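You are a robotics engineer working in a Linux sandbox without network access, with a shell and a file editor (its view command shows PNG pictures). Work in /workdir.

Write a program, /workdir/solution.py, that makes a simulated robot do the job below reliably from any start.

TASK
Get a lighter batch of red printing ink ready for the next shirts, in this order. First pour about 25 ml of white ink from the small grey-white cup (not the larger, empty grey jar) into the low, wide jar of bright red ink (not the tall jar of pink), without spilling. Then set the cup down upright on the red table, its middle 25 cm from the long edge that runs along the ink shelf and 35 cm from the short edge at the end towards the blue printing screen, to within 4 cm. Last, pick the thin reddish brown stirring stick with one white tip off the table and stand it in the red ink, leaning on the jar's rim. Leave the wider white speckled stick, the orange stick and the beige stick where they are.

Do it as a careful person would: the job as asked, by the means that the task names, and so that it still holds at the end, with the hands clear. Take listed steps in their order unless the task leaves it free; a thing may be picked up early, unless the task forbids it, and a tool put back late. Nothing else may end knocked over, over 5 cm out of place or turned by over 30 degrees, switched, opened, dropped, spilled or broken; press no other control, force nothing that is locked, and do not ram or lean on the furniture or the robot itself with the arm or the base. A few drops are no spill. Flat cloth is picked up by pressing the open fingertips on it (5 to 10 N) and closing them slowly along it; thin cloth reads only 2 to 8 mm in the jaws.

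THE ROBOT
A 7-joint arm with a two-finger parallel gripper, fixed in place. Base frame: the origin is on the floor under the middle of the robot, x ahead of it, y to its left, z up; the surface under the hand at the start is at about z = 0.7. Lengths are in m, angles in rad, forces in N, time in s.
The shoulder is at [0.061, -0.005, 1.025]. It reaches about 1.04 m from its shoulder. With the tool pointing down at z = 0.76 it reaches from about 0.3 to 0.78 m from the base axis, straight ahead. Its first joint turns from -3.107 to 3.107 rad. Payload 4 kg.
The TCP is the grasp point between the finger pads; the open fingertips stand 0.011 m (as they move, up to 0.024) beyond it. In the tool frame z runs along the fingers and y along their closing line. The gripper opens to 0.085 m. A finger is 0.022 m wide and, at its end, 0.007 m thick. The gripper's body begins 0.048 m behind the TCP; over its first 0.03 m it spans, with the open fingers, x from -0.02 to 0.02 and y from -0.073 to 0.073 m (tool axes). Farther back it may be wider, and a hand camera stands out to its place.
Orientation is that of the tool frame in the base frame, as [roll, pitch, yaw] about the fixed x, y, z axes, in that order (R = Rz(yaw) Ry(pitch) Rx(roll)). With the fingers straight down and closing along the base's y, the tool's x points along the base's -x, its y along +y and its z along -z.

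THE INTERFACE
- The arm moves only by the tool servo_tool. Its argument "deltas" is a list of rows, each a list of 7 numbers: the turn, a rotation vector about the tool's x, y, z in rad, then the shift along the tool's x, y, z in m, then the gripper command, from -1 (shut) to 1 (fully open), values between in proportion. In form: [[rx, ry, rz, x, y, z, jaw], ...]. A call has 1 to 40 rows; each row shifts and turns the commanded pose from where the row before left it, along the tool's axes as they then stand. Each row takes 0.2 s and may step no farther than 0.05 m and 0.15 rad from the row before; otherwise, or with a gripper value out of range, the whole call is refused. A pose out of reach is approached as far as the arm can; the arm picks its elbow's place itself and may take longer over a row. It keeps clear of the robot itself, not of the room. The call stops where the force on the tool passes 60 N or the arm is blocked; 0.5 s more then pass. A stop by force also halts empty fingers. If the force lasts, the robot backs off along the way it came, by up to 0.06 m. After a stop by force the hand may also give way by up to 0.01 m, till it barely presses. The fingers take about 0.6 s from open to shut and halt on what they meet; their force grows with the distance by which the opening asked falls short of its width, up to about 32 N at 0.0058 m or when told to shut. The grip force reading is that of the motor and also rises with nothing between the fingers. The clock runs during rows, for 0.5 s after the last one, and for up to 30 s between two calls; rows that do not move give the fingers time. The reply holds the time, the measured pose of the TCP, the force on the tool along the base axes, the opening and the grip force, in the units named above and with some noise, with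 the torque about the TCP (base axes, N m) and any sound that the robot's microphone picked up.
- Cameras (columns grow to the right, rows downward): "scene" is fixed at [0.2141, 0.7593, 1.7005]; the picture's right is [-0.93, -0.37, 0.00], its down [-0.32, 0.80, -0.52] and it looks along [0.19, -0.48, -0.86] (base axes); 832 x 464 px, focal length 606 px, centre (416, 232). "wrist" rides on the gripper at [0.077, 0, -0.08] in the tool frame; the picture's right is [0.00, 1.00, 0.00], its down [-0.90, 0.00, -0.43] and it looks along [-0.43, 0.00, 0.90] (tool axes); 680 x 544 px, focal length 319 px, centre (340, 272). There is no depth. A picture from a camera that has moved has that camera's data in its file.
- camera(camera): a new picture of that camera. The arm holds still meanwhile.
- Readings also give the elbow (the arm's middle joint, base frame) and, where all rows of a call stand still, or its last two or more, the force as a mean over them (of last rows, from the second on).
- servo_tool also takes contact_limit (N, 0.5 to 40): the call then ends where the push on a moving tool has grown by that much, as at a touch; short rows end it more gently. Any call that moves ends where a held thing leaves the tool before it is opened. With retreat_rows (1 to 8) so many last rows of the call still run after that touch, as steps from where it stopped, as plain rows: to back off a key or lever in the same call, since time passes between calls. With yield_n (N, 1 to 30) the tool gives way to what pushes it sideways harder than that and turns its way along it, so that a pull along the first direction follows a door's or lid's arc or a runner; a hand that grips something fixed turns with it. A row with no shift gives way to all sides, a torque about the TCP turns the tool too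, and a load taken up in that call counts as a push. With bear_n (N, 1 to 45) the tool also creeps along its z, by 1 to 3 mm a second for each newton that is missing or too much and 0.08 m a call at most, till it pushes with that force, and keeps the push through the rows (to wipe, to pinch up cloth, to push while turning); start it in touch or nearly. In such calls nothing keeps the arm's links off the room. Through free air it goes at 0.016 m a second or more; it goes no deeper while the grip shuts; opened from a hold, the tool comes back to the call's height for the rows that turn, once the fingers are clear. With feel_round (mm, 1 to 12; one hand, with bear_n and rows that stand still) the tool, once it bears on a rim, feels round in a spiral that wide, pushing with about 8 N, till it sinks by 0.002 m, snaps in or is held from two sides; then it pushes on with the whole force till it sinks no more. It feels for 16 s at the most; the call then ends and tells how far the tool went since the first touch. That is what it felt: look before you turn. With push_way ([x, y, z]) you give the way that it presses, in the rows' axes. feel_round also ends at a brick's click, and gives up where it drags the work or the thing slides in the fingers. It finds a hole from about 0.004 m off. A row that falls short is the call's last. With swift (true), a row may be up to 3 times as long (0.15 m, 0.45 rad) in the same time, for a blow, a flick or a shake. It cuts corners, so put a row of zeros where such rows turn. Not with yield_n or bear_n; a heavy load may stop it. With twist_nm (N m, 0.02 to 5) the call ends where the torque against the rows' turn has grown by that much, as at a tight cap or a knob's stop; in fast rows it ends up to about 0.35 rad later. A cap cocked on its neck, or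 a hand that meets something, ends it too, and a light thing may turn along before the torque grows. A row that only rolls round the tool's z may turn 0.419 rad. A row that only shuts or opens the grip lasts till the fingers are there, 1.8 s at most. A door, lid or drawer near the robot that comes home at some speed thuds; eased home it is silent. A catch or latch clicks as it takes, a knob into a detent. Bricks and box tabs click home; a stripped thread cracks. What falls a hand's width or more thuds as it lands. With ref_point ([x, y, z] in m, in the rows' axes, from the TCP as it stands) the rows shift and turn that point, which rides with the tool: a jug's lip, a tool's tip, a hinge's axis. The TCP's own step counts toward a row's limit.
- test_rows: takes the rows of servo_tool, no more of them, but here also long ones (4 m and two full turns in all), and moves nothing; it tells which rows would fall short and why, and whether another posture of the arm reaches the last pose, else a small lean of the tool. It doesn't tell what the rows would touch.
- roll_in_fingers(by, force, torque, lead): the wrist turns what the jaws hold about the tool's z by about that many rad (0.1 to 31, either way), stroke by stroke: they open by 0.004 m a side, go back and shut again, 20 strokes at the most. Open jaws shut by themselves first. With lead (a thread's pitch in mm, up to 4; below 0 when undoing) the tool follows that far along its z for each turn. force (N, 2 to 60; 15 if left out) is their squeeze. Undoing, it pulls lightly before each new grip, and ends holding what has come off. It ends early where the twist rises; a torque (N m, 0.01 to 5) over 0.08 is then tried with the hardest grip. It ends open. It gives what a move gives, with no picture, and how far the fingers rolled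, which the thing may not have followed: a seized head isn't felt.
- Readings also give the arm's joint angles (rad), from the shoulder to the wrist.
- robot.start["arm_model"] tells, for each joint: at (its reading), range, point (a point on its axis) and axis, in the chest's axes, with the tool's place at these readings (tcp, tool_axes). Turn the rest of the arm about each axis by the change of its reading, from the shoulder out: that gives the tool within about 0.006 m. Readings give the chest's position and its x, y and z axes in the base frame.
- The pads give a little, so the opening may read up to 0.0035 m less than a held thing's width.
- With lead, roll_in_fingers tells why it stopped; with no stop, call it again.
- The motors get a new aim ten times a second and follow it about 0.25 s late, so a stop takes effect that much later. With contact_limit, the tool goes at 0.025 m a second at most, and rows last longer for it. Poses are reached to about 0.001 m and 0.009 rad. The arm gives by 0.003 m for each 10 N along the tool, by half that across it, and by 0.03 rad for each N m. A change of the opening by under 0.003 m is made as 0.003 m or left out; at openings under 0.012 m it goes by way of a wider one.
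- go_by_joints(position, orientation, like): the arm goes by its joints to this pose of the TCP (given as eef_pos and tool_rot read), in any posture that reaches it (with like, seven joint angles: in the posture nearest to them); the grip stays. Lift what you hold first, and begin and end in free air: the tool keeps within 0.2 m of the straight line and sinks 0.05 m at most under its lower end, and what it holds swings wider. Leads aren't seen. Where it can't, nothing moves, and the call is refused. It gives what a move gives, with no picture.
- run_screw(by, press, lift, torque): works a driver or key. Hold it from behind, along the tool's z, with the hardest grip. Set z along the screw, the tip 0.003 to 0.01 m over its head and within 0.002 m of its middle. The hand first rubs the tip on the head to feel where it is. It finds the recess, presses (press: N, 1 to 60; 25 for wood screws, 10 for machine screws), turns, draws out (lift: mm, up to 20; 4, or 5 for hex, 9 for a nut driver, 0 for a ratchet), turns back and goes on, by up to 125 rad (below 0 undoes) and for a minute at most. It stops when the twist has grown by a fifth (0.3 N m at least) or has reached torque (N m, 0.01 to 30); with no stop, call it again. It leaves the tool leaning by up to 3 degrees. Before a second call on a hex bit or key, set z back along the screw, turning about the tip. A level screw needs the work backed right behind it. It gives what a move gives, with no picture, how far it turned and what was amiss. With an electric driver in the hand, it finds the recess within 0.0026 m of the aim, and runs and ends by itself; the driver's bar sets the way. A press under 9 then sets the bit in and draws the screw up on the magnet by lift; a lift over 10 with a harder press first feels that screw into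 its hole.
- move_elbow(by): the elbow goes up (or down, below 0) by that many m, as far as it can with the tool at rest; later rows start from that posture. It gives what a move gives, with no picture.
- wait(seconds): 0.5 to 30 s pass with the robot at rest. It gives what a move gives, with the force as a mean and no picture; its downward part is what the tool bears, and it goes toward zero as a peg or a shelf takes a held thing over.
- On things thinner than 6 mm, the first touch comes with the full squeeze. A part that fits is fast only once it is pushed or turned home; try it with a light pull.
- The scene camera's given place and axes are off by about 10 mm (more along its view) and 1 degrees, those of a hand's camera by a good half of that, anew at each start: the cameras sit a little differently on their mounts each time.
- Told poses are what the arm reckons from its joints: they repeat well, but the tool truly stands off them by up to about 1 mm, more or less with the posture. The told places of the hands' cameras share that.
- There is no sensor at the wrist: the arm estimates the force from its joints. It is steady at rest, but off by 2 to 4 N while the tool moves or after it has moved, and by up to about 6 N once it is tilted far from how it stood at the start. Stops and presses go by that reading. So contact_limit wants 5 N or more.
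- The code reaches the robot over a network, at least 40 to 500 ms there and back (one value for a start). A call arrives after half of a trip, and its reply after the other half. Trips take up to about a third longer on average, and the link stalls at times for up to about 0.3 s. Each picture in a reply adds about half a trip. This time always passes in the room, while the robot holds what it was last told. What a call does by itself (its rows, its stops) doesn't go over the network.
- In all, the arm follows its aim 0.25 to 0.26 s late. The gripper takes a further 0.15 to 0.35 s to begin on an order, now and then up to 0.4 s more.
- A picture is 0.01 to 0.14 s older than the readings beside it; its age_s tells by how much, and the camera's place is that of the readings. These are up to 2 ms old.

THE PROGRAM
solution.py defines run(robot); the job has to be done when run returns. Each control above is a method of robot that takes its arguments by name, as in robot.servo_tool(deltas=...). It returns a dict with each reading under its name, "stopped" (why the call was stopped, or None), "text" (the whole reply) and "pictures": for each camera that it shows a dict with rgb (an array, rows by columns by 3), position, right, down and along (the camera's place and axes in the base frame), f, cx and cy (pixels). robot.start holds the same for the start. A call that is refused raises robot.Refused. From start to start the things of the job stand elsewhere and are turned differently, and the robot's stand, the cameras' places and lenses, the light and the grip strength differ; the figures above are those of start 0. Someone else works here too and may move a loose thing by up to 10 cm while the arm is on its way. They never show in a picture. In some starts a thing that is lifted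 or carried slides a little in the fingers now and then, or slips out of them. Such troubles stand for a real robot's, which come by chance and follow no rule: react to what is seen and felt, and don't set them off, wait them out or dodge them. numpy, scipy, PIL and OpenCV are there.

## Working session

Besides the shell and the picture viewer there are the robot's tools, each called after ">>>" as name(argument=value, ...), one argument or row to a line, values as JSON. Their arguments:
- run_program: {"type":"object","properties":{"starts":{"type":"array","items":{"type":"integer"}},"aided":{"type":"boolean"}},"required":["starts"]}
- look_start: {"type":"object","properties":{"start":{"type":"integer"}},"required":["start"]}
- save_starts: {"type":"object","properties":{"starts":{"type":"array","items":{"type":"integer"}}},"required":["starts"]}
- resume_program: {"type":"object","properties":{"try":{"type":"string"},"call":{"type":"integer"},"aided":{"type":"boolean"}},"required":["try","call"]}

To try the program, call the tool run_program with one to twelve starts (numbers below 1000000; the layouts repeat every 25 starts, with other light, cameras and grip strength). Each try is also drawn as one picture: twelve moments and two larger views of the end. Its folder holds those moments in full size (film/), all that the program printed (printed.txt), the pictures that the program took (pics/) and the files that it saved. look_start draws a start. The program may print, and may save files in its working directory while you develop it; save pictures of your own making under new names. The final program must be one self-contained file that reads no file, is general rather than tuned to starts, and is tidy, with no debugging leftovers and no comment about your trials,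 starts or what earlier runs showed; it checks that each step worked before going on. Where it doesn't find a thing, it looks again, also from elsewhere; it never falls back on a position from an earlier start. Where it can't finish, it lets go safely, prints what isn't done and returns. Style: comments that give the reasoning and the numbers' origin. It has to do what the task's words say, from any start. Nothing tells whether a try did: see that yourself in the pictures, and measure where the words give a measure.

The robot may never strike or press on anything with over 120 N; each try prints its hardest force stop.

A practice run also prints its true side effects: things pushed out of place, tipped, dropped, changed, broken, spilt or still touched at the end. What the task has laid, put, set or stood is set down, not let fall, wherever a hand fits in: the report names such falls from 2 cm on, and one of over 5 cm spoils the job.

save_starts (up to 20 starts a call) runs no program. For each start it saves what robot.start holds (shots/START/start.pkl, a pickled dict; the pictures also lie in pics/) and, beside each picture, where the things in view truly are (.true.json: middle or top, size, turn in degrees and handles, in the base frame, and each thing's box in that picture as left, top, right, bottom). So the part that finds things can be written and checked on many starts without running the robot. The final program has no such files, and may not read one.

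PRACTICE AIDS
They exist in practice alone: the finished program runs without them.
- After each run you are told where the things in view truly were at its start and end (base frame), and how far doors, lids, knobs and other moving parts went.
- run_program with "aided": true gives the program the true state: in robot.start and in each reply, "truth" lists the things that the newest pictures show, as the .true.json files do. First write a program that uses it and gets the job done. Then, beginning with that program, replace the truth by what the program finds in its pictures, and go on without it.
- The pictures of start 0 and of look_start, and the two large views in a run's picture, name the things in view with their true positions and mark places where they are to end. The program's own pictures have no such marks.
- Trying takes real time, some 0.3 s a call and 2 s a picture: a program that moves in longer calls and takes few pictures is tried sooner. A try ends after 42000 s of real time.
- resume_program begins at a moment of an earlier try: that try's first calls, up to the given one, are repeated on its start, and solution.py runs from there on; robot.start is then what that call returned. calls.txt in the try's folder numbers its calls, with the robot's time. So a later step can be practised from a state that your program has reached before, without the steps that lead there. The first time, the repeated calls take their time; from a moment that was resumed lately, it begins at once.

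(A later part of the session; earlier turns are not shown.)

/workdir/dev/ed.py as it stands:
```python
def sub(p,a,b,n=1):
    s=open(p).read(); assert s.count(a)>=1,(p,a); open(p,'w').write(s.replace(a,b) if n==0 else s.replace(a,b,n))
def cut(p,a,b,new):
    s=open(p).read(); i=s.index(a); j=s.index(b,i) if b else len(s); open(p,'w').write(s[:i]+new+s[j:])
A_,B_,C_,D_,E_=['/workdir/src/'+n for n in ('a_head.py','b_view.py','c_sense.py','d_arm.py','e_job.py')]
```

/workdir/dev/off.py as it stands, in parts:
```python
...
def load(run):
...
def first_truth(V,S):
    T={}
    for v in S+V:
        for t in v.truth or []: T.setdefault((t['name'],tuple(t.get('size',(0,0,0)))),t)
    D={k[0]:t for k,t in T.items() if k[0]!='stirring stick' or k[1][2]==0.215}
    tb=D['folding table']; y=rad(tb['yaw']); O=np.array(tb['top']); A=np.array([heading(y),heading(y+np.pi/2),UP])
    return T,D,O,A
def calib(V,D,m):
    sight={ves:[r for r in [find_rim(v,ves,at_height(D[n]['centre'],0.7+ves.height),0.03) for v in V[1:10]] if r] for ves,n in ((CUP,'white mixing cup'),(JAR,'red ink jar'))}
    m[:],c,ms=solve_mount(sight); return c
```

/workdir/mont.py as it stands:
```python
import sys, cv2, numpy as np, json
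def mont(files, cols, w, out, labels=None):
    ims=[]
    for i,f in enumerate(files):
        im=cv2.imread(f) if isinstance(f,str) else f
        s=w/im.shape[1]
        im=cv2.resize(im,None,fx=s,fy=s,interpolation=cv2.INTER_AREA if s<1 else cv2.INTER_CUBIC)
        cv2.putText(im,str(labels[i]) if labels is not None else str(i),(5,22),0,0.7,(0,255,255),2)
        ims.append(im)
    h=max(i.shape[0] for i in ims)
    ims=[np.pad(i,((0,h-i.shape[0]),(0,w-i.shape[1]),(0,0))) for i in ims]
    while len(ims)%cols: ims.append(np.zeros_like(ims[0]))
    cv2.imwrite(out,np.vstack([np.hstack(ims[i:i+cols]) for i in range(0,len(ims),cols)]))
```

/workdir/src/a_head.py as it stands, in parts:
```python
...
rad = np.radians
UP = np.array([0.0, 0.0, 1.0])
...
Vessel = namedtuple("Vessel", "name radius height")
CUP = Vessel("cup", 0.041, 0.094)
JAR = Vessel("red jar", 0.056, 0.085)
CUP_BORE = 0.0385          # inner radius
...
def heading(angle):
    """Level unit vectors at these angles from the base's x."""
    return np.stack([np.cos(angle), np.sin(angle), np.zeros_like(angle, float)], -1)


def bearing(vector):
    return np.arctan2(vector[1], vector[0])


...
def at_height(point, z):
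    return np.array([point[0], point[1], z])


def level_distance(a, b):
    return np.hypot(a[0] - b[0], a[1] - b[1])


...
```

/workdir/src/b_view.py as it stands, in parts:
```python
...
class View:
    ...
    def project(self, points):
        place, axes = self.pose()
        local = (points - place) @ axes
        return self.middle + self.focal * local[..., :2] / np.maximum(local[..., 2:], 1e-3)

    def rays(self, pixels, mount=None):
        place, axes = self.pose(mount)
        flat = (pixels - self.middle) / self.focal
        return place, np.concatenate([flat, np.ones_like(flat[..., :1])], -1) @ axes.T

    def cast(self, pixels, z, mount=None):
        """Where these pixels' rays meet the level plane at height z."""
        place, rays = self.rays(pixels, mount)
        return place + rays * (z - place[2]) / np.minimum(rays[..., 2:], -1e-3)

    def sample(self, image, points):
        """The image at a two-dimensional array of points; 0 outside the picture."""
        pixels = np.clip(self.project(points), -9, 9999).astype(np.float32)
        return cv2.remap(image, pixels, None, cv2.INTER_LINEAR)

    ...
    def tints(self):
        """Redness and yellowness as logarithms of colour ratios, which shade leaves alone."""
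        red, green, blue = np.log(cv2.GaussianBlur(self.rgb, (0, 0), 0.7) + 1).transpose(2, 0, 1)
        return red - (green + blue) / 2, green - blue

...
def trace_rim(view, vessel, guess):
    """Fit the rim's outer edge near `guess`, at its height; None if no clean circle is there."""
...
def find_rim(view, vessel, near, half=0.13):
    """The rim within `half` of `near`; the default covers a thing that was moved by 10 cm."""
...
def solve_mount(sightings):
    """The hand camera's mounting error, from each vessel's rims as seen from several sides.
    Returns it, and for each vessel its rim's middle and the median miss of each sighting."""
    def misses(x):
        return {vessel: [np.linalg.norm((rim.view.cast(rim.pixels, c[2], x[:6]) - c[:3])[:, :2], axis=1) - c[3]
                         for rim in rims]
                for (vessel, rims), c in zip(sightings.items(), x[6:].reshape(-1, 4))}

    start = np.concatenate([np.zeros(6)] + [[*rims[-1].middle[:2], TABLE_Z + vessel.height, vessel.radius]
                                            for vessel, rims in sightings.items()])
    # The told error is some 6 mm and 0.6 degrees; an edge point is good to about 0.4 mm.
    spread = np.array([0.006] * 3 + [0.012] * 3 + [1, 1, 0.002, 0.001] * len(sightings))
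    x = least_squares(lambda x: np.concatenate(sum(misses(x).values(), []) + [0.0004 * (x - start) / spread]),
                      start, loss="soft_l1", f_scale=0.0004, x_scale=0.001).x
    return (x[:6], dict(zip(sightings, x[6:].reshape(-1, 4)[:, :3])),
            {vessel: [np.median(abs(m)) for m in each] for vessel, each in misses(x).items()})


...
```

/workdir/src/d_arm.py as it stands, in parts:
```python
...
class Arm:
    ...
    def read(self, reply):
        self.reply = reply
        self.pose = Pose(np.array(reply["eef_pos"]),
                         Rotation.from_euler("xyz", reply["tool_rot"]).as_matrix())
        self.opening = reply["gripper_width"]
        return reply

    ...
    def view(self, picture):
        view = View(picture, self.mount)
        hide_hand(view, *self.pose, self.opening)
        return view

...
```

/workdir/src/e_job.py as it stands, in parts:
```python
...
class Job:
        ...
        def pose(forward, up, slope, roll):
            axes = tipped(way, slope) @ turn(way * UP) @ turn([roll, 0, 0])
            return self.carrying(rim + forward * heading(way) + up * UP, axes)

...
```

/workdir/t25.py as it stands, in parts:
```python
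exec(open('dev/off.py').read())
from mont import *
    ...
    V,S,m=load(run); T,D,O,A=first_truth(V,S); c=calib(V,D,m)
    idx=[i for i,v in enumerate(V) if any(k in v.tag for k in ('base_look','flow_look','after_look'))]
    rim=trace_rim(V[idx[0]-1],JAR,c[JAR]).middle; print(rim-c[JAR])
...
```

View /workdir/v/a.png

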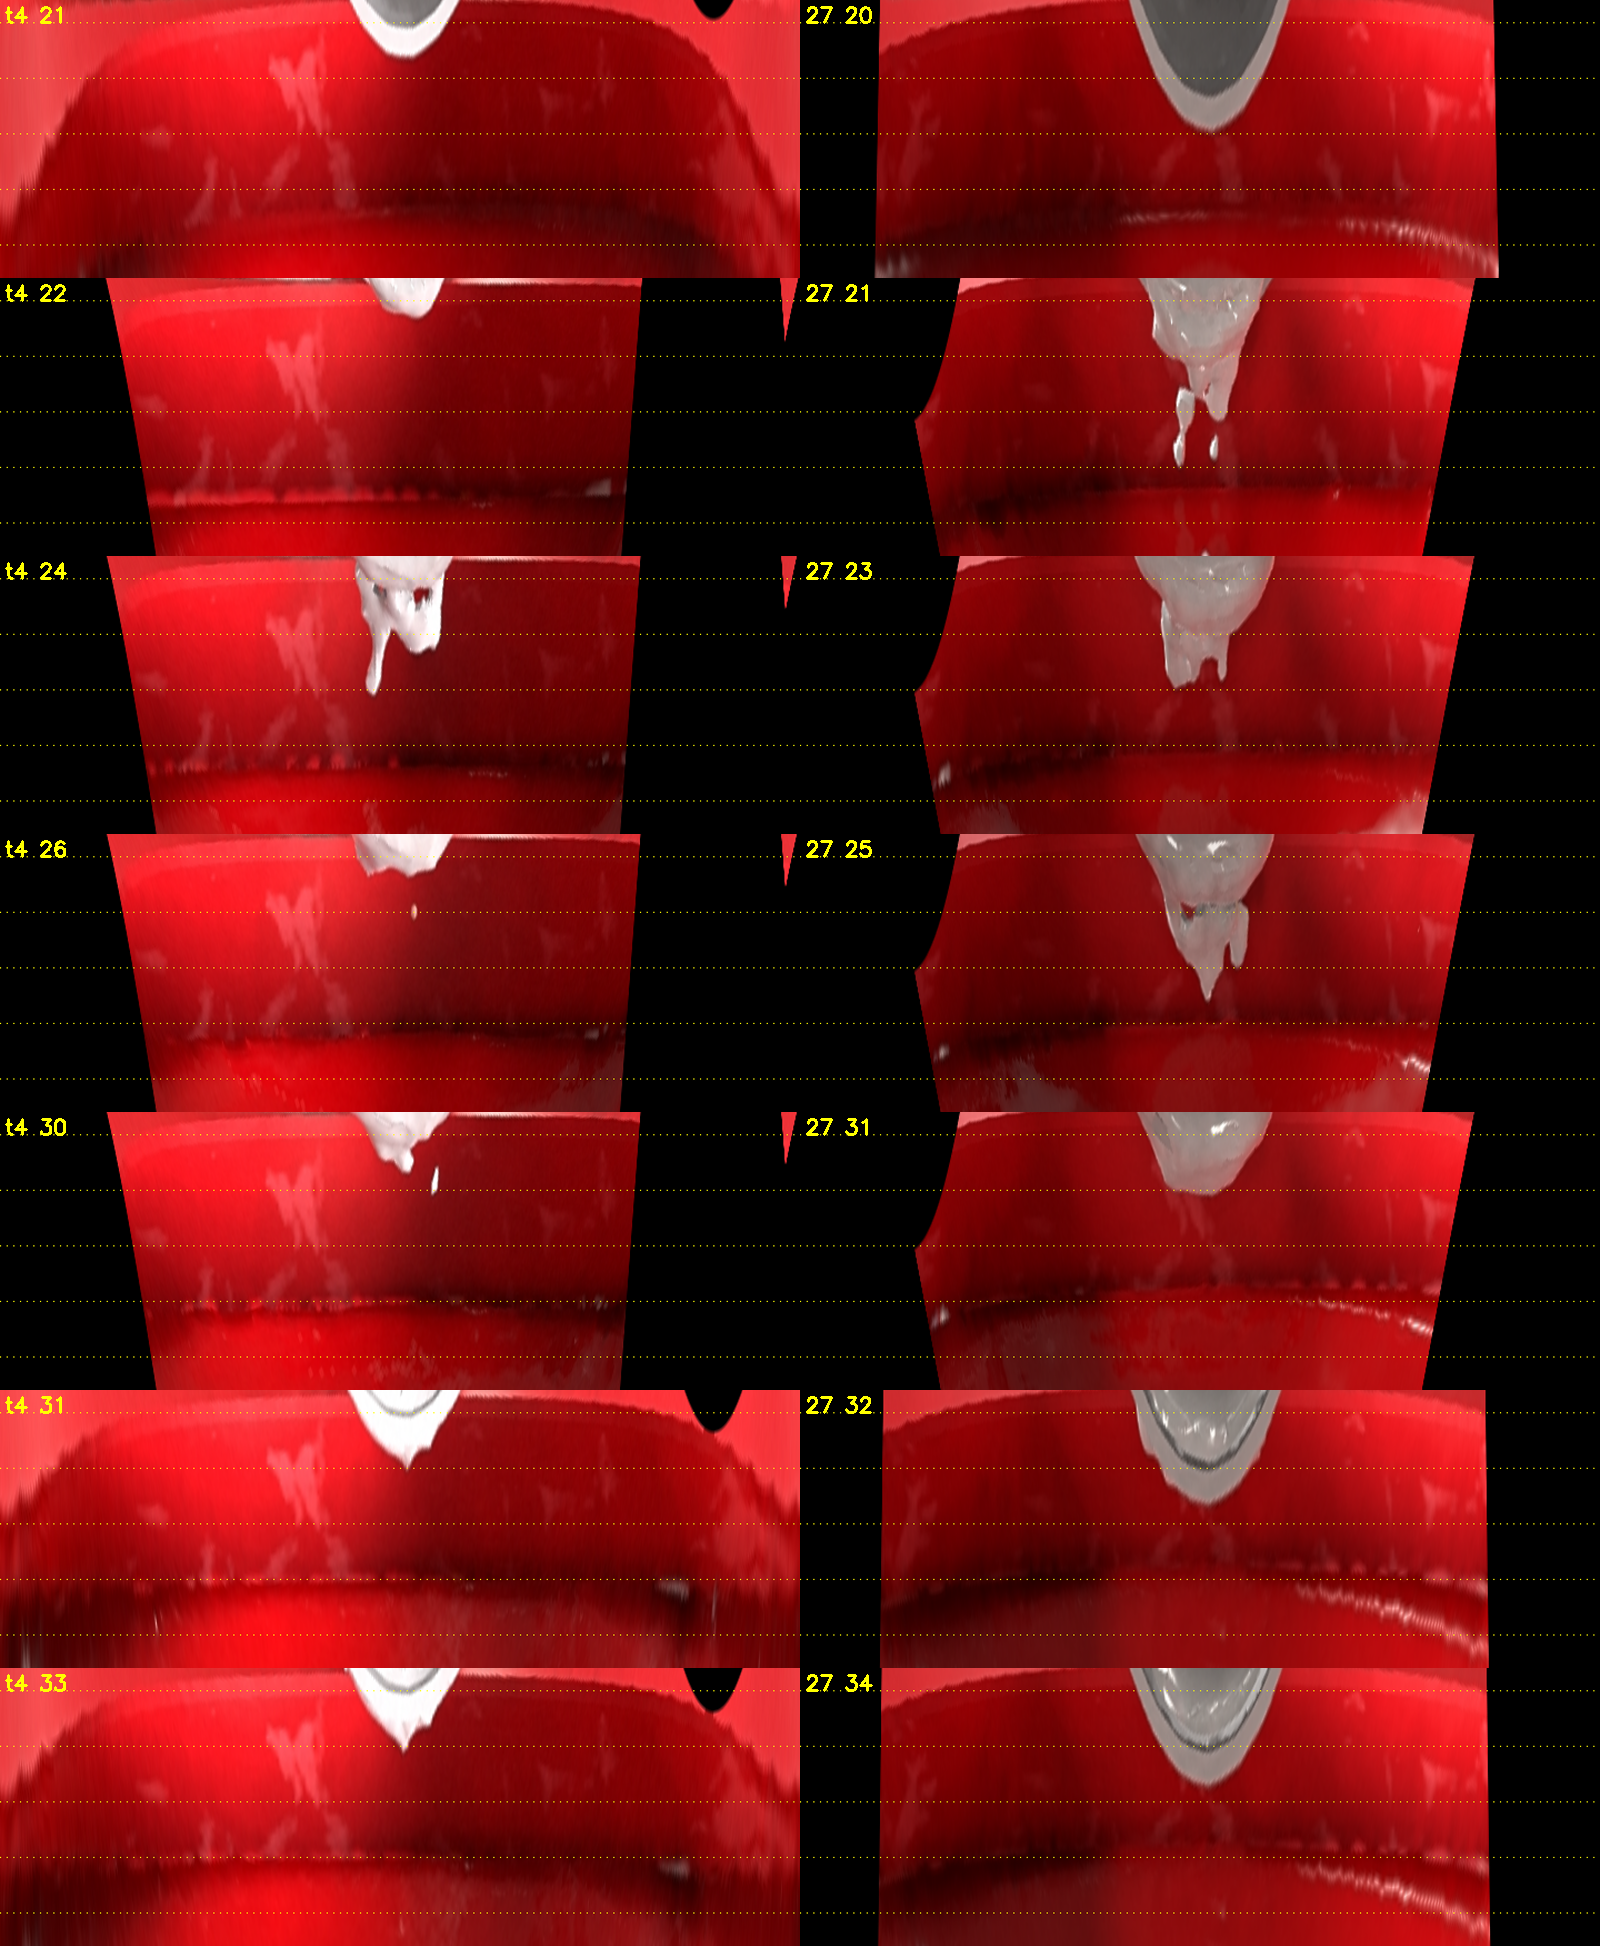

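```bash
cd /workdir && python3 -c "import matplotlib; print(matplotlib.__version__)"; cat > t26.py <<'E'
exec(open('dev/off.py').read())
from mont import *
def times(run):
    return [float(l.split()[1]) for l in open(f'runs/{run}/calls.txt') if 'camera' in l]
ds=np.arange(0.015,0.05,0.0001)
def profile(v,rim,r0=0.052,tap=0.06):
    b=bearing(rim-v.pose()[0]); a=heading(b+rad(np.arange(-70,70.1,1)))
    P=rim+(r0-ds*tap)[:,None,None]*a-ds[:,None,None]*UP
    R=np.log(v.sample(v.rgb[...,0],P)+10); red=v.sample(v.tints[0],P)>1.2
    G=ndimage.gaussian_filter1d(R,5,axis=0,order=1)*10
    ok=ndimage.minimum_filter1d(red,21,axis=0)
    return np.cumsum((G*ok).sum(1)/np.maximum(ok.sum(1),1))*0.1
W=900;H=600; out=[]
for run in sys.argv[1:]:
    V,S,m=load(run); T,D,O,A=first_truth(V,S); c=calib(V,D,m); tt=[0]+times(run)
    idx=[i for i,v in enumerate(V) if any(k in v.tag for k in ('base_look','flow_look','after_look'))]
    rim=trace_rim(V[idx[0]-1],JAR,c[JAR]).middle
    im=np.full((H,W,3),255,np.uint8)
    for d in range(15,50,5): cv2.line(im,(int((d-15)/35*W),0),(int((d-15)/35*W),H),(200,200,200)); cv2.putText(im,str(d),(int((d-15)/35*W),H-5),0,0.5,(0,0,0))
    for k,i in enumerate(idx):
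        p=profile(V[i],rim); col=(0,0,0) if k==0 else (0,0,255) if 'flow' in V[i].tag else (255,0,0)
        cv2.polylines(im,[np.column_stack([(ds-0.015)/0.035*W,60+k*22-p*400]).astype(np.int32)],False,col,1,cv2.LINE_AA)
        g=ndimage.gaussian_filter1d(p,10,order=1); s=ndimage.gaussian_filter1d(p,15,order=2); q=ndimage.gaussian_filter1d(p,10)
        print(run,i,V[i].tag.split('/')[-2],round(tt[i]-tt[idx[1]],1),'min',round(ds[q.argmin()]*1e3,1),'rise',round(ds[g.argmax()]*1e3,1),'curv',round(ds[s[30:-30].argmax()+30]*1e3,1))
    out.append(im)
cv2.imwrite('v/a.png',np.hstack(out))
E
python3 t26.py 013_start4 013_start27
```

```text
013_start4 21 base_look -1.8 min 31.0 rise 33.9 curv 31.2
013_start4 22 flow_look 0.0 min 32.3 rise 34.0 curv 32.4
013_start4 23 flow_look 0.4 min 32.6 rise 35.2 curv 32.8
013_start4 24 flow_look 1.9 min 31.6 rise 34.2 curv 32.0
013_start4 25 flow_look 2.2 min 31.1 rise 33.7 curv 31.5
013_start4 26 flow_look 3.8 min 29.9 rise 32.3 curv 30.2
013_start4 27 flow_look 4.2 min 29.9 rise 32.3 curv 30.2
013_start4 28 flow_look 5.8 min 29.0 rise 31.6 curv 29.3
013_start4 29 flow_look 6.1 min 28.7 rise 31.6 curv 29.0
013_start4 30 flow_look 7.7 min 28.1 rise 32.1 curv 28.2
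013_start4 31 after_look 9.6 min 27.0 rise 32.2 curv 26.6
013_start4 32 after_look 10.0 min 27.1 rise 32.0 curv 26.7
013_start4 33 after_look 12.5 min 27.2 rise 32.2 curv 26.8
013_start4 34 after_look 14.8 min 31.0 rise 35.5 curv 31.8
013_start27 20 base_look -1.5 min 31.7 rise 37.1 curv 31.9
013_start27 21 flow_look 0.0 min 31.6 rise 33.6 curv 31.8
013_start27 22 flow_look 0.2 min 30.2 rise 32.4 curv 30.5
013_start27 23 flow_look 1.5 min 29.1 rise 31.3 curv 29.2
013_start27 24 flow_look 1.6 min 29.0 rise 31.1 curv 29.0
013_start27 25 flow_look 3.0 min 27.9 rise 29.9 curv 28.0
013_start27 26 flow_look 3.2 min 27.5 rise 29.9 curv 27.6
013_start27 27 flow_look 4.4 min 26.9 rise 29.0 curv 26.9
013_start27 28 flow_look 4.6 min 26.6 rise 28.7 curv 26.7
013_start27 29 flow_look 5.9 min 25.9 rise 28.3 curv 26.0
013_start27 30 flow_look 6.0 min 25.7 rise 28.1 curv 25.8
013_start27 31 flow_look 7.4 min 25.2 rise 27.9 curv 25.2
013_start27 32 after_look 8.9 min 24.9 rise 30.0 curv 24.2
013_start27 33 after_look 9.0 min 25.1 rise 30.2 curv 24.5
013_start27 34 after_look 11.3 min 25.1 rise 30.2 curv 24.4
013_start27 35 after_look 14.1 min 29.5 rise 34.2 curv 29.3Traceback (most recent call last):
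  File "<string>", line 1, in <module>
    import matplotlib; print(matplotlib.__version__)
    ^^^^^^^^^^^^^^^^^
ModuleNotFoundError: No module named 'matplotlib'
```

View /workdir/v/a.png

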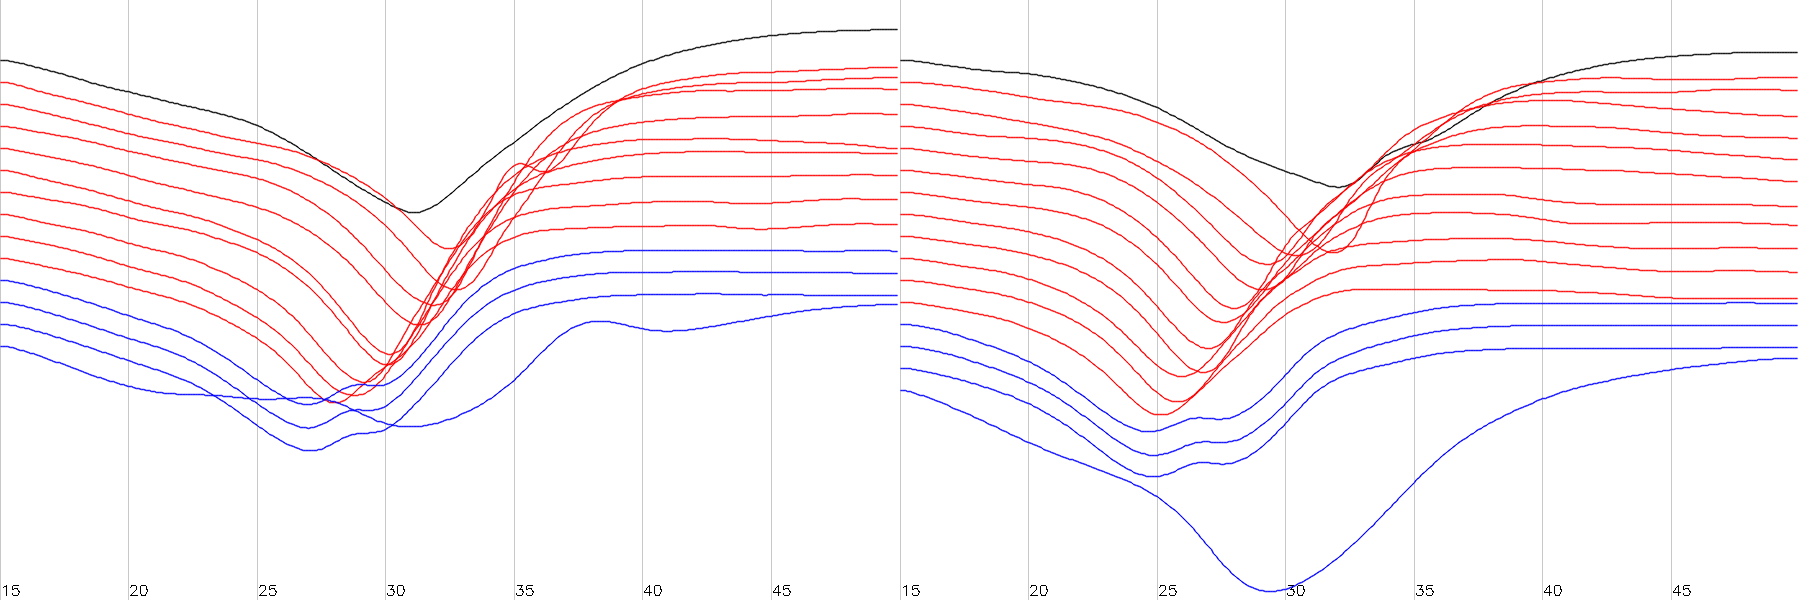

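```bash
cd /workdir && cat > t27.py <<'E'
exec(open('dev/off.py').read())
from mont import *
# dark line points per azimuth -> circle with free centre, radius and height, per group of views with equal level
ds=np.arange(0.018,0.048,0.0001)
def line_px(v,rim,span=110):
    b=bearing(rim-v.pose()[0]); a=heading(b+rad(np.arange(-span,span+.1,1)))
    P=rim+(0.052-ds*0.08)[:,None,None]*a-ds[:,None,None]*UP
    R=np.log(v.sample(v.rgb[...,0],P)+10); ok=(v.sample(v.tints[0],P)>1.0).all(0)
    R=ndimage.gaussian_filter(R,(8,2)); k=R.argmin(0); ok&=(k>20)&(k<280); ok=ndimage.minimum_filter1d(ok,9)
    return v.project(P[k,np.arange(len(k))])[ok]
for run in sys.argv[1:]:
    V,S,m=load(run); T,D,O,A=first_truth(V,S); c=calib(V,D,m)
    idx=[i for i,v in enumerate(V) if any(k in v.tag for k in ('base_look','flow_look','after_look'))]
    print(run,'true',D['red ink jar']['centre'],c[JAR].round(4))
    for i in [idx[0]-1]+idx:
        v=V[i]; r=trace_rim(v,JAR,c[JAR])
        if r is None: print(i,'none'); continue
        px=line_px(v,r.middle)
        def ms(x): return np.linalg.norm((v.cast(px,r.middle[2]-x[0])-r.middle)[:,:2],axis=1)-x[1]
        x=least_squares(ms,[0.032,0.05],loss='cauchy',f_scale=0.0004,x_scale=0.001).x
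        y=least_squares(lambda d:ms([d[0],0.052-0.08*d[0]]),[0.032],loss='cauchy',f_scale=0.0004,x_scale=0.001).x
        print(i,v.tag.split('/')[-2],((r.middle-c[JAR])*1e3).round(1)[:2],round(r.radius*1e3,2),len(r.pixels),'d,r',(x*1e3).round(1),len(px),'d',(y*1e3).round(1), 'cam',round(level_distance(v.pose()[0],r.middle)*1e3),round((v.pose()[0][2]-r.middle[2])*1e3))
E
python3 t27.py 013_start4 013_start27
```

```text
013_start4 true [0.68, 0.412, 0.743] [0.6789 0.4114 0.7828]
20 look [-0.5  1.6] 56.44 87 d,r [25.2 48. ] 125 d [31.5] cam 14 189
21 base_look [-2.4  3.8] 57.44 69 d,r [35.9 51. ] 221 d [33.2] cam 59 116
22 flow_look [-2.4  3.1] 58.53 47 d,r [36.6 53.7] 193 d [33.1] cam 79 69
23 flow_look [-2.4  3.8] 58.85 42 d,r [36.4 51. ] 173 d [34.5] cam 79 69
24 flow_look [-2.5  3.6] 58.74 49 d,r [34.6 50.5] 185 d [33.4] cam 79 70
25 flow_look [-2.6  3.7] 58.71 48 d,r [33.5 50.3] 183 d [32.7] cam 79 70
26 flow_look [-2.7  3.9] 58.74 48 d,r [33.7 51.8] 194 d [31.7] cam 79 70
27 flow_look [-2.6  3.6] 58.84 49 d,r [33.8 52.1] 185 d [31.6] cam 79 70
28 flow_look [-2.9  4.8] 58.8 44 d,r [32.6 50.9] 184 d [31.3] cam 80 70
29 flow_look [-2.8  4.3] 58.83 50 d,r [32.5 51.5] 184 d [30.9] cam 80 70
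30 flow_look [-2.7  3.9] 58.76 45 d,r [30.  50.4] 199 d [29.3] cam 79 70
31 after_look [-1.6  3.4] 57.4 63 d,r [29.6 50.3] 221 d [28.7] cam 58 116
32 after_look [-1.5  3.4] 57.43 66 d,r [29.2 50. ] 221 d [28.7] cam 59 116
33 after_look [-1.5  3.4] 57.33 69 d,r [29.2 50. ] 221 d [28.7] cam 58 116
34 after_look [-0.7  1.4] 56.51 88 d,r [31.4 50.4] 49 d [24.1] cam 11 188
013_start27 true [0.624, 0.405, 0.743] [0.6233 0.4036 0.7808]
19 look [ 1.5 -0.3] 57.0 93 d,r [105.7  66.7] 49 d [33.9] cam 7 183
20 base_look [ 3.4 -2.8] 57.99 62 d,r [38.2 51.4] 149 d [33.] cam 49 116
21 none
22 none
23 none
24 none
25 none
26 none
27 none
28 none
29 none
30 none
31 flow_look [ 3.8 -5.4] 59.09 45 d,r [28.5 48.8] 198 d [29.3] cam 72 74
32 after_look [ 3.1 -2.9] 58.07 65 d,r [28.3 50. ] 158 d [27.9] cam 48 117
33 after_look [ 3.1 -2.8] 58.06 65 d,r [28.2 50. ] 156 d [27.9] cam 48 117
34 after_look [ 3.  -2.8] 58.06 66 d,r [27.9 49.8] 160 d [27.8] cam 49 117
35 after_look [ 1.6 -0.7] 56.9 96 d,r [38.6 52.4] 54 d [28.3] cam 6 181
```

```bash
cd /workdir && cat > t28.py <<'E'
exec(open('dev/off.py').read())
def solve(sight,zs,fs,rs,R0):
    def cast(rim,z,x):
        v=rim.view; place,axes=v.pose(x[:6]); flat=(rim.pixels-v.middle)/(v.focal*(1+x[6])); rays=np.column_stack([flat,np.ones(len(flat))])@axes.T
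        return place+rays*(z-place[2])/rays[:,2:]
    def misses(x):
        return np.concatenate([np.linalg.norm((cast(r,c[2],x)-c[:3])[:,:2],axis=1)-c[3] for rims,c in zip(sight.values(),x[7:].reshape(-1,4)) for r in rims])
    start=np.concatenate([np.zeros(7)]+[[*r[-1].middle[:2],0.7+v.height,R0[v]] for v,r in sight.items()])
    spread=np.array([0.006]*3+[0.012]*3+[fs]+[1,1,zs,rs]*2)
    x=least_squares(lambda x:np.concatenate([misses(x),0.0004*(x-start)/spread]),start,loss='soft_l1',f_scale=0.0004,x_scale=0.001).x
    return x,np.median(abs(misses(x)))
allS={}
for run in ['013_start4','013_start27','012_start0','012_start7','011_start3','011_start5','011_start31','009_start8','009_start9','009_start10','009_start11','009_start12']:
    V,S,m=load(run); T,D,O,A=first_truth(V,S)
    N={CUP:'white mixing cup',JAR:'red ink jar'}
    try: calib(V,D,m)
    except Exception as e: print(run,'fail'); continue
    sight={ves:[r for r in [find_rim(v,ves,at_height(D[n]['centre'],0.7+ves.height),0.03) for v in V[:10]] if r] for ves,n in N.items()}
    print(run,[len(s) for s in sight.values()],V[0].focal)
    for zs,fs in ((0.002,1e-6),(0.002,0.02),(1e-5,1e-6),(1e-5,0.02)):
        x,r=solve(sight,zs,fs,0.001,{CUP:0.041,JAR:0.0568}); c=x[7:].reshape(-1,4)
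        print('  ',zs,fs,'res',round(r*1e3,3),'shift',(x[:3]*1e3).round(1),'f%',round(x[6]*100,2),[(( c[k,:3]-[*D[n]['centre'][:2],0.7+v.height])*1e3).round(1).tolist()+[round(c[k,3]*1e3,1)] for k,(v,n) in enumerate(N.items())])
E
python3 t28.py 2>&1 | sed 's/np.float64//g'
```

```text
013_start4 [6, 7] 318.9
   0.002 1e-06 res 0.185 shift [6.6 2.3 6.4] f% 0.0 [[-1.5, -0.3, -2.7, (40.8)], [-1.1, -0.6, -2.5, (56.7)]]
   0.002 0.02 res 0.169 shift [6.5 2.  0.8] f% 0.59 [[-1.6, -0.2, 0.3, (41.0)], [-1.1, -0.5, 0.1, (56.9)]]
   1e-05 1e-06 res 0.2 shift [6.5 2.2 4. ] f% 0.0 [[-1.5, -0.2, -0.0, (40.8)], [-1.1, -0.5, 0.0, (56.7)]]
   1e-05 0.02 res 0.17 shift [6.5 2.  1. ] f% 0.57 [[-1.5, -0.2, 0.0, (41.0)], [-1.1, -0.5, -0.0, (56.8)]]
013_start27 [5, 7] 318.9
   0.002 1e-06 res 0.19 shift [ 1.1  4.1 15. ] f% -0.0 [[-0.3, -1.9, -0.8, (40.7)], [-0.8, -1.4, -1.9, (56.8)]]
   0.002 0.02 res 0.19 shift [ 1.   4.1 15.2] f% -0.12 [[-0.3, -1.9, -0.7, (40.7)], [-0.8, -1.4, -1.7, (56.8)]]
   1e-05 1e-06 res 0.189 shift [ 1.1  4.5 13.3] f% -0.0 [[-0.5, -1.9, -0.0, (40.8)], [-0.8, -1.4, -0.0, (56.7)]]
   1e-05 0.02 res 0.194 shift [ 1.   4.4 14.2] f% -0.24 [[-0.5, -1.9, -0.0, (40.8)], [-0.8, -1.4, -0.0, (56.7)]]
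012_start0 [6, 7] 318.9
   0.002 1e-06 res 0.161 shift [2.3 3.1 2.9] f% 0.0 [[0.6, -0.8, 0.4, (40.9)], [0.7, -1.0, 0.0, (56.9)]]
   0.002 0.02 res 0.158 shift [2.3 3.1 2.6] f% 0.08 [[0.6, -0.8, 0.4, (40.9)], [0.7, -1.0, -0.0, (56.9)]]
   1e-05 1e-06 res 0.159 shift [2.3 3.  3. ] f% 0.0 [[0.6, -0.8, 0.0, (41.0)], [0.8, -1.0, -0.0, (56.9)]]
   1e-05 0.02 res 0.159 shift [2.3 3.  3. ] f% 0.01 [[0.6, -0.8, 0.0, (41.0)], [0.8, -1.0, -0.0, (56.9)]]
012_start7 [4, 8] 318.9
   0.002 1e-06 res 0.194 shift [-5.1  2.8 12.2] f% 0.0 [[0.7, 0.3, -0.1, (41.2)], [0.5, 0.2, 0.3, (57.0)]]
   0.002 0.02 res 0.197 shift [-5.1  2.6 12.3] f% 0.08 [[0.7, 0.3, -0.4, (41.2)], [0.5, 0.2, -0.1, (57.0)]]
   1e-05 1e-06 res 0.195 shift [-5.1  2.8 12.5] f% 0.0 [[0.7, 0.3, -0.0, (41.2)], [0.5, 0.2, 0.0, (57.0)]]
   1e-05 0.02 res 0.196 shift [-5.1  2.7 12.2] f% 0.08 [[0.7, 0.3, -0.0, (41.2)], [0.5, 0.2, 0.0, (57.0)]]
Traceback (most recent call last):
  File "/workdir/t28.py", line 14, in <module>
    V,S,m=load(run); T,D,O,A=first_truth(V,S)
                             ~~~~~~~~~~~^^^^^
  File "<string>", line 20, in first_truth
KeyError: 'folding table'
```

```bash
cd /workdir && sed -i "s/for run in \[.*/for run in ['010_start3','009_start2','009_start5','009_start6','009_start8','009_start9','009_start10','009_start11','009_start12']:/; s/for zs,fs in (.*/for zs,fs in ((0.002,1e-6),(1e-5,1e-6),(1e-5,0.02)):/" t28.py && python3 t28.py 2>&1 | sed 's/np.float64//g'
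```

```text
010_start3 [4, 7] 318.9
   0.002 1e-06 res 0.185 shift [-0.5 -3.6  2.1] f% 0.0 [[0.8, -2.1, -0.2, (41.1)], [0.9, -2.3, 0.3, (57.0)]]
   1e-05 1e-06 res 0.188 shift [-0.6 -3.6  2.2] f% 0.0 [[0.8, -2.0, -0.0, (41.0)], [0.9, -2.3, 0.0, (57.0)]]
   1e-05 0.02 res 0.185 shift [ 0.  -4.2 -0.9] f% 0.94 [[0.8, -2.1, -0.0, (41.1)], [0.9, -2.3, 0.0, (57.0)]]
009_start2 [4, 7] 318.9
   0.002 1e-06 res 0.168 shift [-1.2  1.9 10.5] f% 0.0 [[1.3, -1.6, 1.1, (41.0)], [1.4, -0.8, 0.9, (56.9)]]
   1e-05 1e-06 res 0.204 shift [-1.2  1.7 11.4] f% 0.0 [[1.4, -1.6, 0.0, (41.1)], [1.5, -0.7, 0.0, (56.9)]]
   1e-05 0.02 res 0.192 shift [-1.3  1.8 10.6] f% 0.23 [[1.4, -1.6, 0.0, (41.1)], [1.5, -0.8, 0.0, (56.9)]]
009_start5 [3, 7] 318.9
   0.002 1e-06 res 0.186 shift [ 1.1 -0.2 -4.7] f% 0.0 [[0.8, 0.9, 0.6, (41.4)], [0.9, 1.5, 1.3, (57.1)]]
   1e-05 1e-06 res 0.192 shift [ 1.  -0.5 -3.6] f% 0.0 [[1.0, 0.9, -0.0, (41.3)], [1.1, 1.6, 0.0, (57.2)]]
   1e-05 0.02 res 0.176 shift [ 1.1 -0.8 -5.1] f% 0.43 [[1.0, 0.9, -0.0, (41.3)], [1.0, 1.5, 0.0, (57.2)]]
009_start6 [5, 6] 318.9
   0.002 1e-06 res 0.197 shift [-2.  -3.2  1.2] f% 0.0 [[-1.2, 0.0, 0.8, (41.6)], [-1.6, 0.0, 1.9, (57.0)]]
   1e-05 1e-06 res 0.209 shift [-1.9 -3.8  2.5] f% 0.0 [[-1.2, 0.0, -0.0, (41.5)], [-1.5, -0.1, 0.0, (57.2)]]
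   1e-05 0.02 res 0.185 shift [-2.  -4.2 -0.2] f% 0.88 [[-1.3, 0.0, -0.0, (41.4)], [-1.5, -0.1, 0.0, (57.2)]]
009_start8 [3, 6] 318.9
   0.002 1e-06 res 0.178 shift [ 1.3 -6.1  3.7] f% 0.0 [[-0.6, 1.1, -0.9, (41.7)], [-0.6, 0.6, 0.4, (57.1)]]
   1e-05 1e-06 res 0.182 shift [ 1.3 -6.2  4. ] f% 0.0 [[-0.5, 1.0, -0.0, (41.5)], [-0.5, 0.5, 0.0, (57.2)]]
   1e-05 0.02 res 0.185 shift [ 1.2 -6.4  3.1] f% 0.27 [[-0.4, 1.0, -0.0, (41.5)], [-0.5, 0.5, 0.0, (57.2)]]
009_start9 [8, 8] 318.9
   0.002 1e-06 res 0.234 shift [  1.7   1.8 -18.7] f% 0.0 [[1.8, 0.1, 3.1, (41.3)], [1.2, -0.3, 2.7, (57.1)]]
   1e-05 1e-06 res 0.237 shift [  1.7   1.1 -15.8] f% 0.0 [[1.9, 0.2, 0.0, (41.4)], [1.2, -0.2, -0.0, (57.1)]]
   1e-05 0.02 res 0.212 shift [  1.6   1.  -18.2] f% 0.5 [[1.7, 0.2, 0.0, (41.5)], [1.2, -0.4, -0.0, (57.2)]]
009_start10 [6, 6] 318.9
   0.002 1e-06 res 0.184 shift [-0.1  9.8 -1.6] f% 0.0 [[0.2, -1.2, 1.9, (41.1)], [-0.4, -0.9, 2.0, (56.9)]]
   1e-05 1e-06 res 0.215 shift [-0.1  9.3  0.2] f% 0.0 [[0.4, -1.0, 0.0, (41.2)], [-0.2, -0.8, 0.0, (57.0)]]
   1e-05 0.02 res 0.209 shift [-0.1  9.2 -1. ] f% 0.31 [[0.2, -1.1, 0.0, (41.2)], [-0.2, -0.9, 0.0, (57.0)]]
009_start11 [2, 5] 318.9
   0.002 1e-06 res 0.204 shift [-4.  -5.   5.2] f% 0.0 [[0.5, 0.8, -0.3, (41.4)], [1.2, 0.7, 1.7, (57.1)]]
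   1e-05 1e-06 res 0.21 shift [-3.7 -4.1  6.3] f% 0.0 [[0.8, 1.0, -0.0, (41.2)], [1.9, 0.9, 0.0, (57.2)]]
   1e-05 0.02 res 0.205 shift [-3.9 -3.8  1.5] f% 0.96 [[0.6, 1.0, -0.0, (41.3)], [1.8, 0.9, 0.0, (57.2)]]
009_start12 [9, 8] 318.9
   0.002 1e-06 res 0.237 shift [ 4.5 -1.8 -2.6] f% 0.0 [[-0.4, 2.1, 1.7, (40.8)], [-0.9, 2.1, 1.7, (56.6)]]
   1e-05 1e-06 res 0.254 shift [ 4.6 -2.6 -1. ] f% 0.0 [[-0.1, 2.2, 0.0, (40.8)], [-0.6, 2.2, 0.0, (56.7)]]
   1e-05 0.02 res 0.241 shift [ 4.5 -2.7 -2.6] f% 0.35 [[-0.3, 2.2, 0.0, (40.9)], [-0.6, 2.0, 0.0, (56.8)]]
```

```bash
cd /workdir && python3 - <<'E'
exec(open('dev/ed.py').read())
sub(B_,"[1, 1, 0.002, 0.001] * len(sightings)","[1, 1, 0.0003, 0.001] * len(sightings)")
sub(A_,'JAR = Vessel("red jar", 0.056, 0.085)','JAR = Vessel("red jar", 0.057, 0.085)')
E
cat > t29.py <<'E'
exec(open('dev/off.py').read())
def times(run):
    return [float(l.split()[1]) for l in open(f'runs/{run}/calls.txt') if 'camera' in l]
def jar_level(view,rim,r0=0.052,tap=0.08,span=60,sig=12):
    depths=np.arange(0.012,0.06,0.0001)
    outward=heading(bearing(rim-view.pose()[0])+rad(np.arange(-span,span+1,1.0)))
    wall=rim+(r0-tap*depths)[:,None,None]*outward-depths[:,None,None]*UP
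    slope=ndimage.gaussian_filter1d(np.log(view.sample(view.rgb[...,0],wall)+10),5,axis=0,order=1)
    red=ndimage.minimum_filter1d(view.sample(view.tints[0],wall)>1.2,21,axis=0)
    shade=np.cumsum((slope*red).sum(1)/np.maximum(red.sum(1),1))
    dip=ndimage.gaussian_filter1d(shade,60,mode='nearest')-ndimage.gaussian_filter1d(shade,sig,mode='nearest')
    return depths[dip.argmax()],dip.max()
for run in sys.argv[1:]:
    V,S,m=load(run); T,D,O,A=first_truth(V,S); c=calib(V,D,m); tt=[0]+times(run)
    idx=[i for i,v in enumerate(V) if any(k in v.tag for k in ('base_look','flow_look','after_look'))][:-1]
    rim=trace_rim(V[idx[0]-1],JAR,c[JAR]).middle; r2=trace_rim(V[idx[0]],JAR,c[JAR]); print(run,((rim-c[JAR])*1e3).round(1),((r2.middle-c[JAR])*1e3).round(1),r2.radius)
    print('t   ',[round(tt[i]-tt[idx[1]],1) for i in idx])
    for kw in ({},dict(r0=0.053),dict(sig=20),dict(sig=30),dict(span=90),dict(span=40)):
        print(kw,[round(float(jar_level(V[i],rim,**kw)[0])*1e3,1) for i in idx])
    print('rim60',[round(float(jar_level(V[i],r2.middle)[0])*1e3,1) for i in idx])
    print('dip',[round(float(jar_level(V[i],rim)[1]),2) for i in idx])
    t0=time.process_time(); v=V[idx[2]]; del v.tints; jar_level(v,rim); print(time.process_time()-t0)
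E
python3 t29.py 013_start4 013_start27
```

```text
013_start4 [-0.2  0.8  0. ] [-1.5  2.1  0. ] 0.05707104483432257
t    [-1.8, 0.0, 0.4, 1.9, 2.2, 3.8, 4.2, 5.8, 6.1, 7.7, 9.6, 10.0, 12.5]
{} [31.8, 33.8, 34.1, 33.1, 32.6, 31.5, 31.4, 30.5, 30.2, 29.7, 28.1, 28.1, 28.2]
{'r0': 0.053} [33.1, 34.6, 35.0, 34.0, 33.5, 32.3, 32.2, 31.3, 31.0, 30.5, 29.4, 29.4, 29.5]
{'sig': 20} [31.7, 33.7, 34.0, 32.9, 32.4, 31.3, 31.2, 30.3, 30.0, 29.6, 28.3, 28.2, 28.3]
{'sig': 30} [31.7, 33.7, 33.8, 32.7, 32.2, 31.0, 31.0, 30.1, 29.8, 29.4, 28.2, 28.1, 28.2]
{'span': 90} [31.7, 33.6, 34.0, 33.1, 32.7, 31.4, 31.4, 30.6, 30.3, 29.9, 28.3, 28.4, 28.4]
{'span': 40} [31.8, 33.7, 34.1, 33.1, 32.5, 31.4, 31.3, 30.4, 29.9, 29.3, 27.8, 27.8, 27.9]
rim60 [33.8, 35.1, 35.4, 34.5, 33.9, 32.7, 32.7, 31.8, 31.5, 30.9, 30.3, 30.2, 30.3]
dip [0.15, 0.17, 0.22, 0.23, 0.22, 0.23, 0.23, 0.22, 0.21, 0.18, 0.14, 0.15, 0.15]
0.0072678760000000064
013_start27 [ 1.2 -0.1  0. ] [ 2.4 -1.8  0. ] 0.05766821459693095
t    [-1.5, 0.0, 0.2, 1.5, 1.6, 3.0, 3.2, 4.4, 4.6, 5.9, 6.0, 7.4, 8.9, 9.0, 11.3]
{} [32.5, 33.0, 31.7, 30.6, 30.5, 29.3, 29.0, 28.3, 28.1, 27.3, 27.2, 26.7, 25.8, 26.0, 26.0]
{'r0': 0.053} [33.9, 33.9, 32.7, 31.5, 31.4, 30.2, 29.9, 29.2, 29.0, 28.2, 28.1, 27.5, 27.2, 27.4, 27.3]
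{'sig': 20} [32.3, 32.8, 31.5, 30.5, 30.4, 29.2, 28.9, 28.2, 27.9, 27.2, 27.0, 26.6, 26.0, 26.3, 26.2]
{'sig': 30} [32.2, 32.6, 31.4, 30.4, 30.3, 29.1, 28.8, 28.1, 27.8, 27.0, 26.9, 26.4, 26.0, 26.2, 26.2]
{'span': 90} [32.2, 33.0, 31.6, 30.6, 30.4, 29.3, 29.1, 28.4, 28.1, 27.4, 27.3, 26.8, 27.4, 27.5, 27.5]
{'span': 40} [32.5, 32.9, 31.8, 30.6, 30.5, 29.2, 28.9, 28.2, 27.9, 27.2, 27.0, 26.5, 25.6, 25.8, 25.7]
rim60 [35.0, 34.5, 33.3, 32.2, 32.0, 30.8, 30.5, 29.8, 29.6, 28.8, 28.6, 28.1, 28.3, 28.5, 28.5]
dip [0.12, 0.2, 0.18, 0.17, 0.18, 0.18, 0.18, 0.17, 0.18, 0.16, 0.16, 0.15, 0.12, 0.12, 0.12]
0.007457475999999907
```

```bash
cd /workdir && ls runs/006_start0 | head; cat dev/base.py | head -45; cat t18.py | head -30
```

```text
calls.txt
film
film.png
log.pkl
pics
printed.txt
solution.py
import pickle, json, time
import numpy as np, cv2
from scipy.spatial.transform import Rotation as Rot
rad=np.radians; VERB=0
def frame(phi, lean):
    c,s=np.cos(phi),np.sin(phi)
    d=np.array([c,s,0.]); up=np.array([0,0,1.])
    x=np.cos(lean)*d+np.sin(lean)*up
    z=np.sin(lean)*d-np.cos(lean)*up
    return np.column_stack([x,np.cross(z,x),z])
CAM=np.array([0.077,0,-0.08])
class Arm:
    def __init__(s,robot):
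        s.r=robot; s.jaw=1.0; s.log=[]; s.take(robot.start,'start')
    def take(s,d,tag=''):
        s.d=d
        if 'eef_pos' in d:
            s.p=np.array(d['eef_pos']); s.R=Rot.from_euler('xyz',d['tool_rot']).as_matrix()
        s.log.append((tag,d)); return d
    def rows(s,poses,v=0.03,w=0.12):
        out=[]; p,R=s.p,s.R
        for p1,R1 in poses:
            rv=Rot.from_matrix(R.T@R1).as_rotvec()
            n=max(1,int(np.ceil(max(np.linalg.norm(p1-p)/v,np.linalg.norm(rv)/w))))
            st=Rot.from_rotvec(rv/n).as_matrix(); dp=(p1-p)/n
            for i in range(n):
                out.append([*map(float,rv/n),*map(float,R.T@dp),s.jaw]); R=R@st
            p=p1
        return out
    def path(s,poses,v=0.03,w=0.12,**kw):
        rows=s.rows(poses,v,w)
        for i in range(0,len(rows),40):
            d=s.take(s.r.servo_tool(deltas=rows[i:i+40],**kw),'move')
            if d['stopped']: print('stopped',d['stopped']); break
        if VERB: print('err mm',np.round((s.p-poses[-1][0])*1e3,1),'q',d['joint angles'],'F',d['contact_force'],'t',d['t'])
        return d
    def go(s,p,R,**kw): return s.path([(np.array(p,float),R)],**kw)
    def grip(s,j):
        s.jaw=j; d=s.take(s.r.servo_tool(deltas=[[0]*6+[j]]),'grip'); print('grip',d['gripper_width'],d['gripper_force']); return d
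    def cam(s,c='wrist',tag=''):
        d=s.r.camera(camera=c); s.take(d,'cam '+tag); return d
    def save(s,n='log.pkl'): pickle.dump(s.log,open(n,'wb'))
def thing(d,n):
    for t in d['truth']:
        if t['name']==n: return t
import sys; sys.path.insert(0,'dev')
from off import *
V,S,m=load('010_start0'); T,D,O,A=first_truth(V,S)
sight={ves:[r for r in [find_rim(v,ves,at_height(D[n]['centre'],0.7+ves.height),0.03) for v in V[:11]] if r] for ves,n in ((CUP,'white mixing cup'),(JAR,'red ink jar'))}
m[:],c,ms=solve_mount(sight); v=V[-1]; rim=c[JAR]; way=rad(-30)
side, skew = (a.ravel() for a in np.meshgrid(way + np.pi + rad(np.arange(-30, 31, 1.0)), rad(np.arange(-30, 31, 2.0))))
rest = rim + JAR_BORE * heading(side) + STICK_THICKNESS * UP
rising = np.cos(STICK_SLOPE) * heading(side + skew) + np.sin(STICK_SLOPE) * UP
i,ir = strip_contrast(v, rest - 0.03 * rising, rest); o,orr = strip_contrast(v, rest + 0.005 * rising, rest + 0.06 * rising)
for k in np.argsort(-o)[:5]: print(np.degrees([side[k],skew[k]]).round(),i[k],ir[k],o[k],orr[k])
for k in np.argsort(-i)[:5]: print(np.degrees([side[k],skew[k]]).round(),i[k],ir[k],o[k],orr[k])
im=v.rgb[150:340,150:420,::-1].astype(np.uint8); cv2.imwrite('v/a.png',cv2.resize(im,None,fx=4,fy=4,interpolation=cv2.INTER_CUBIC))
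```

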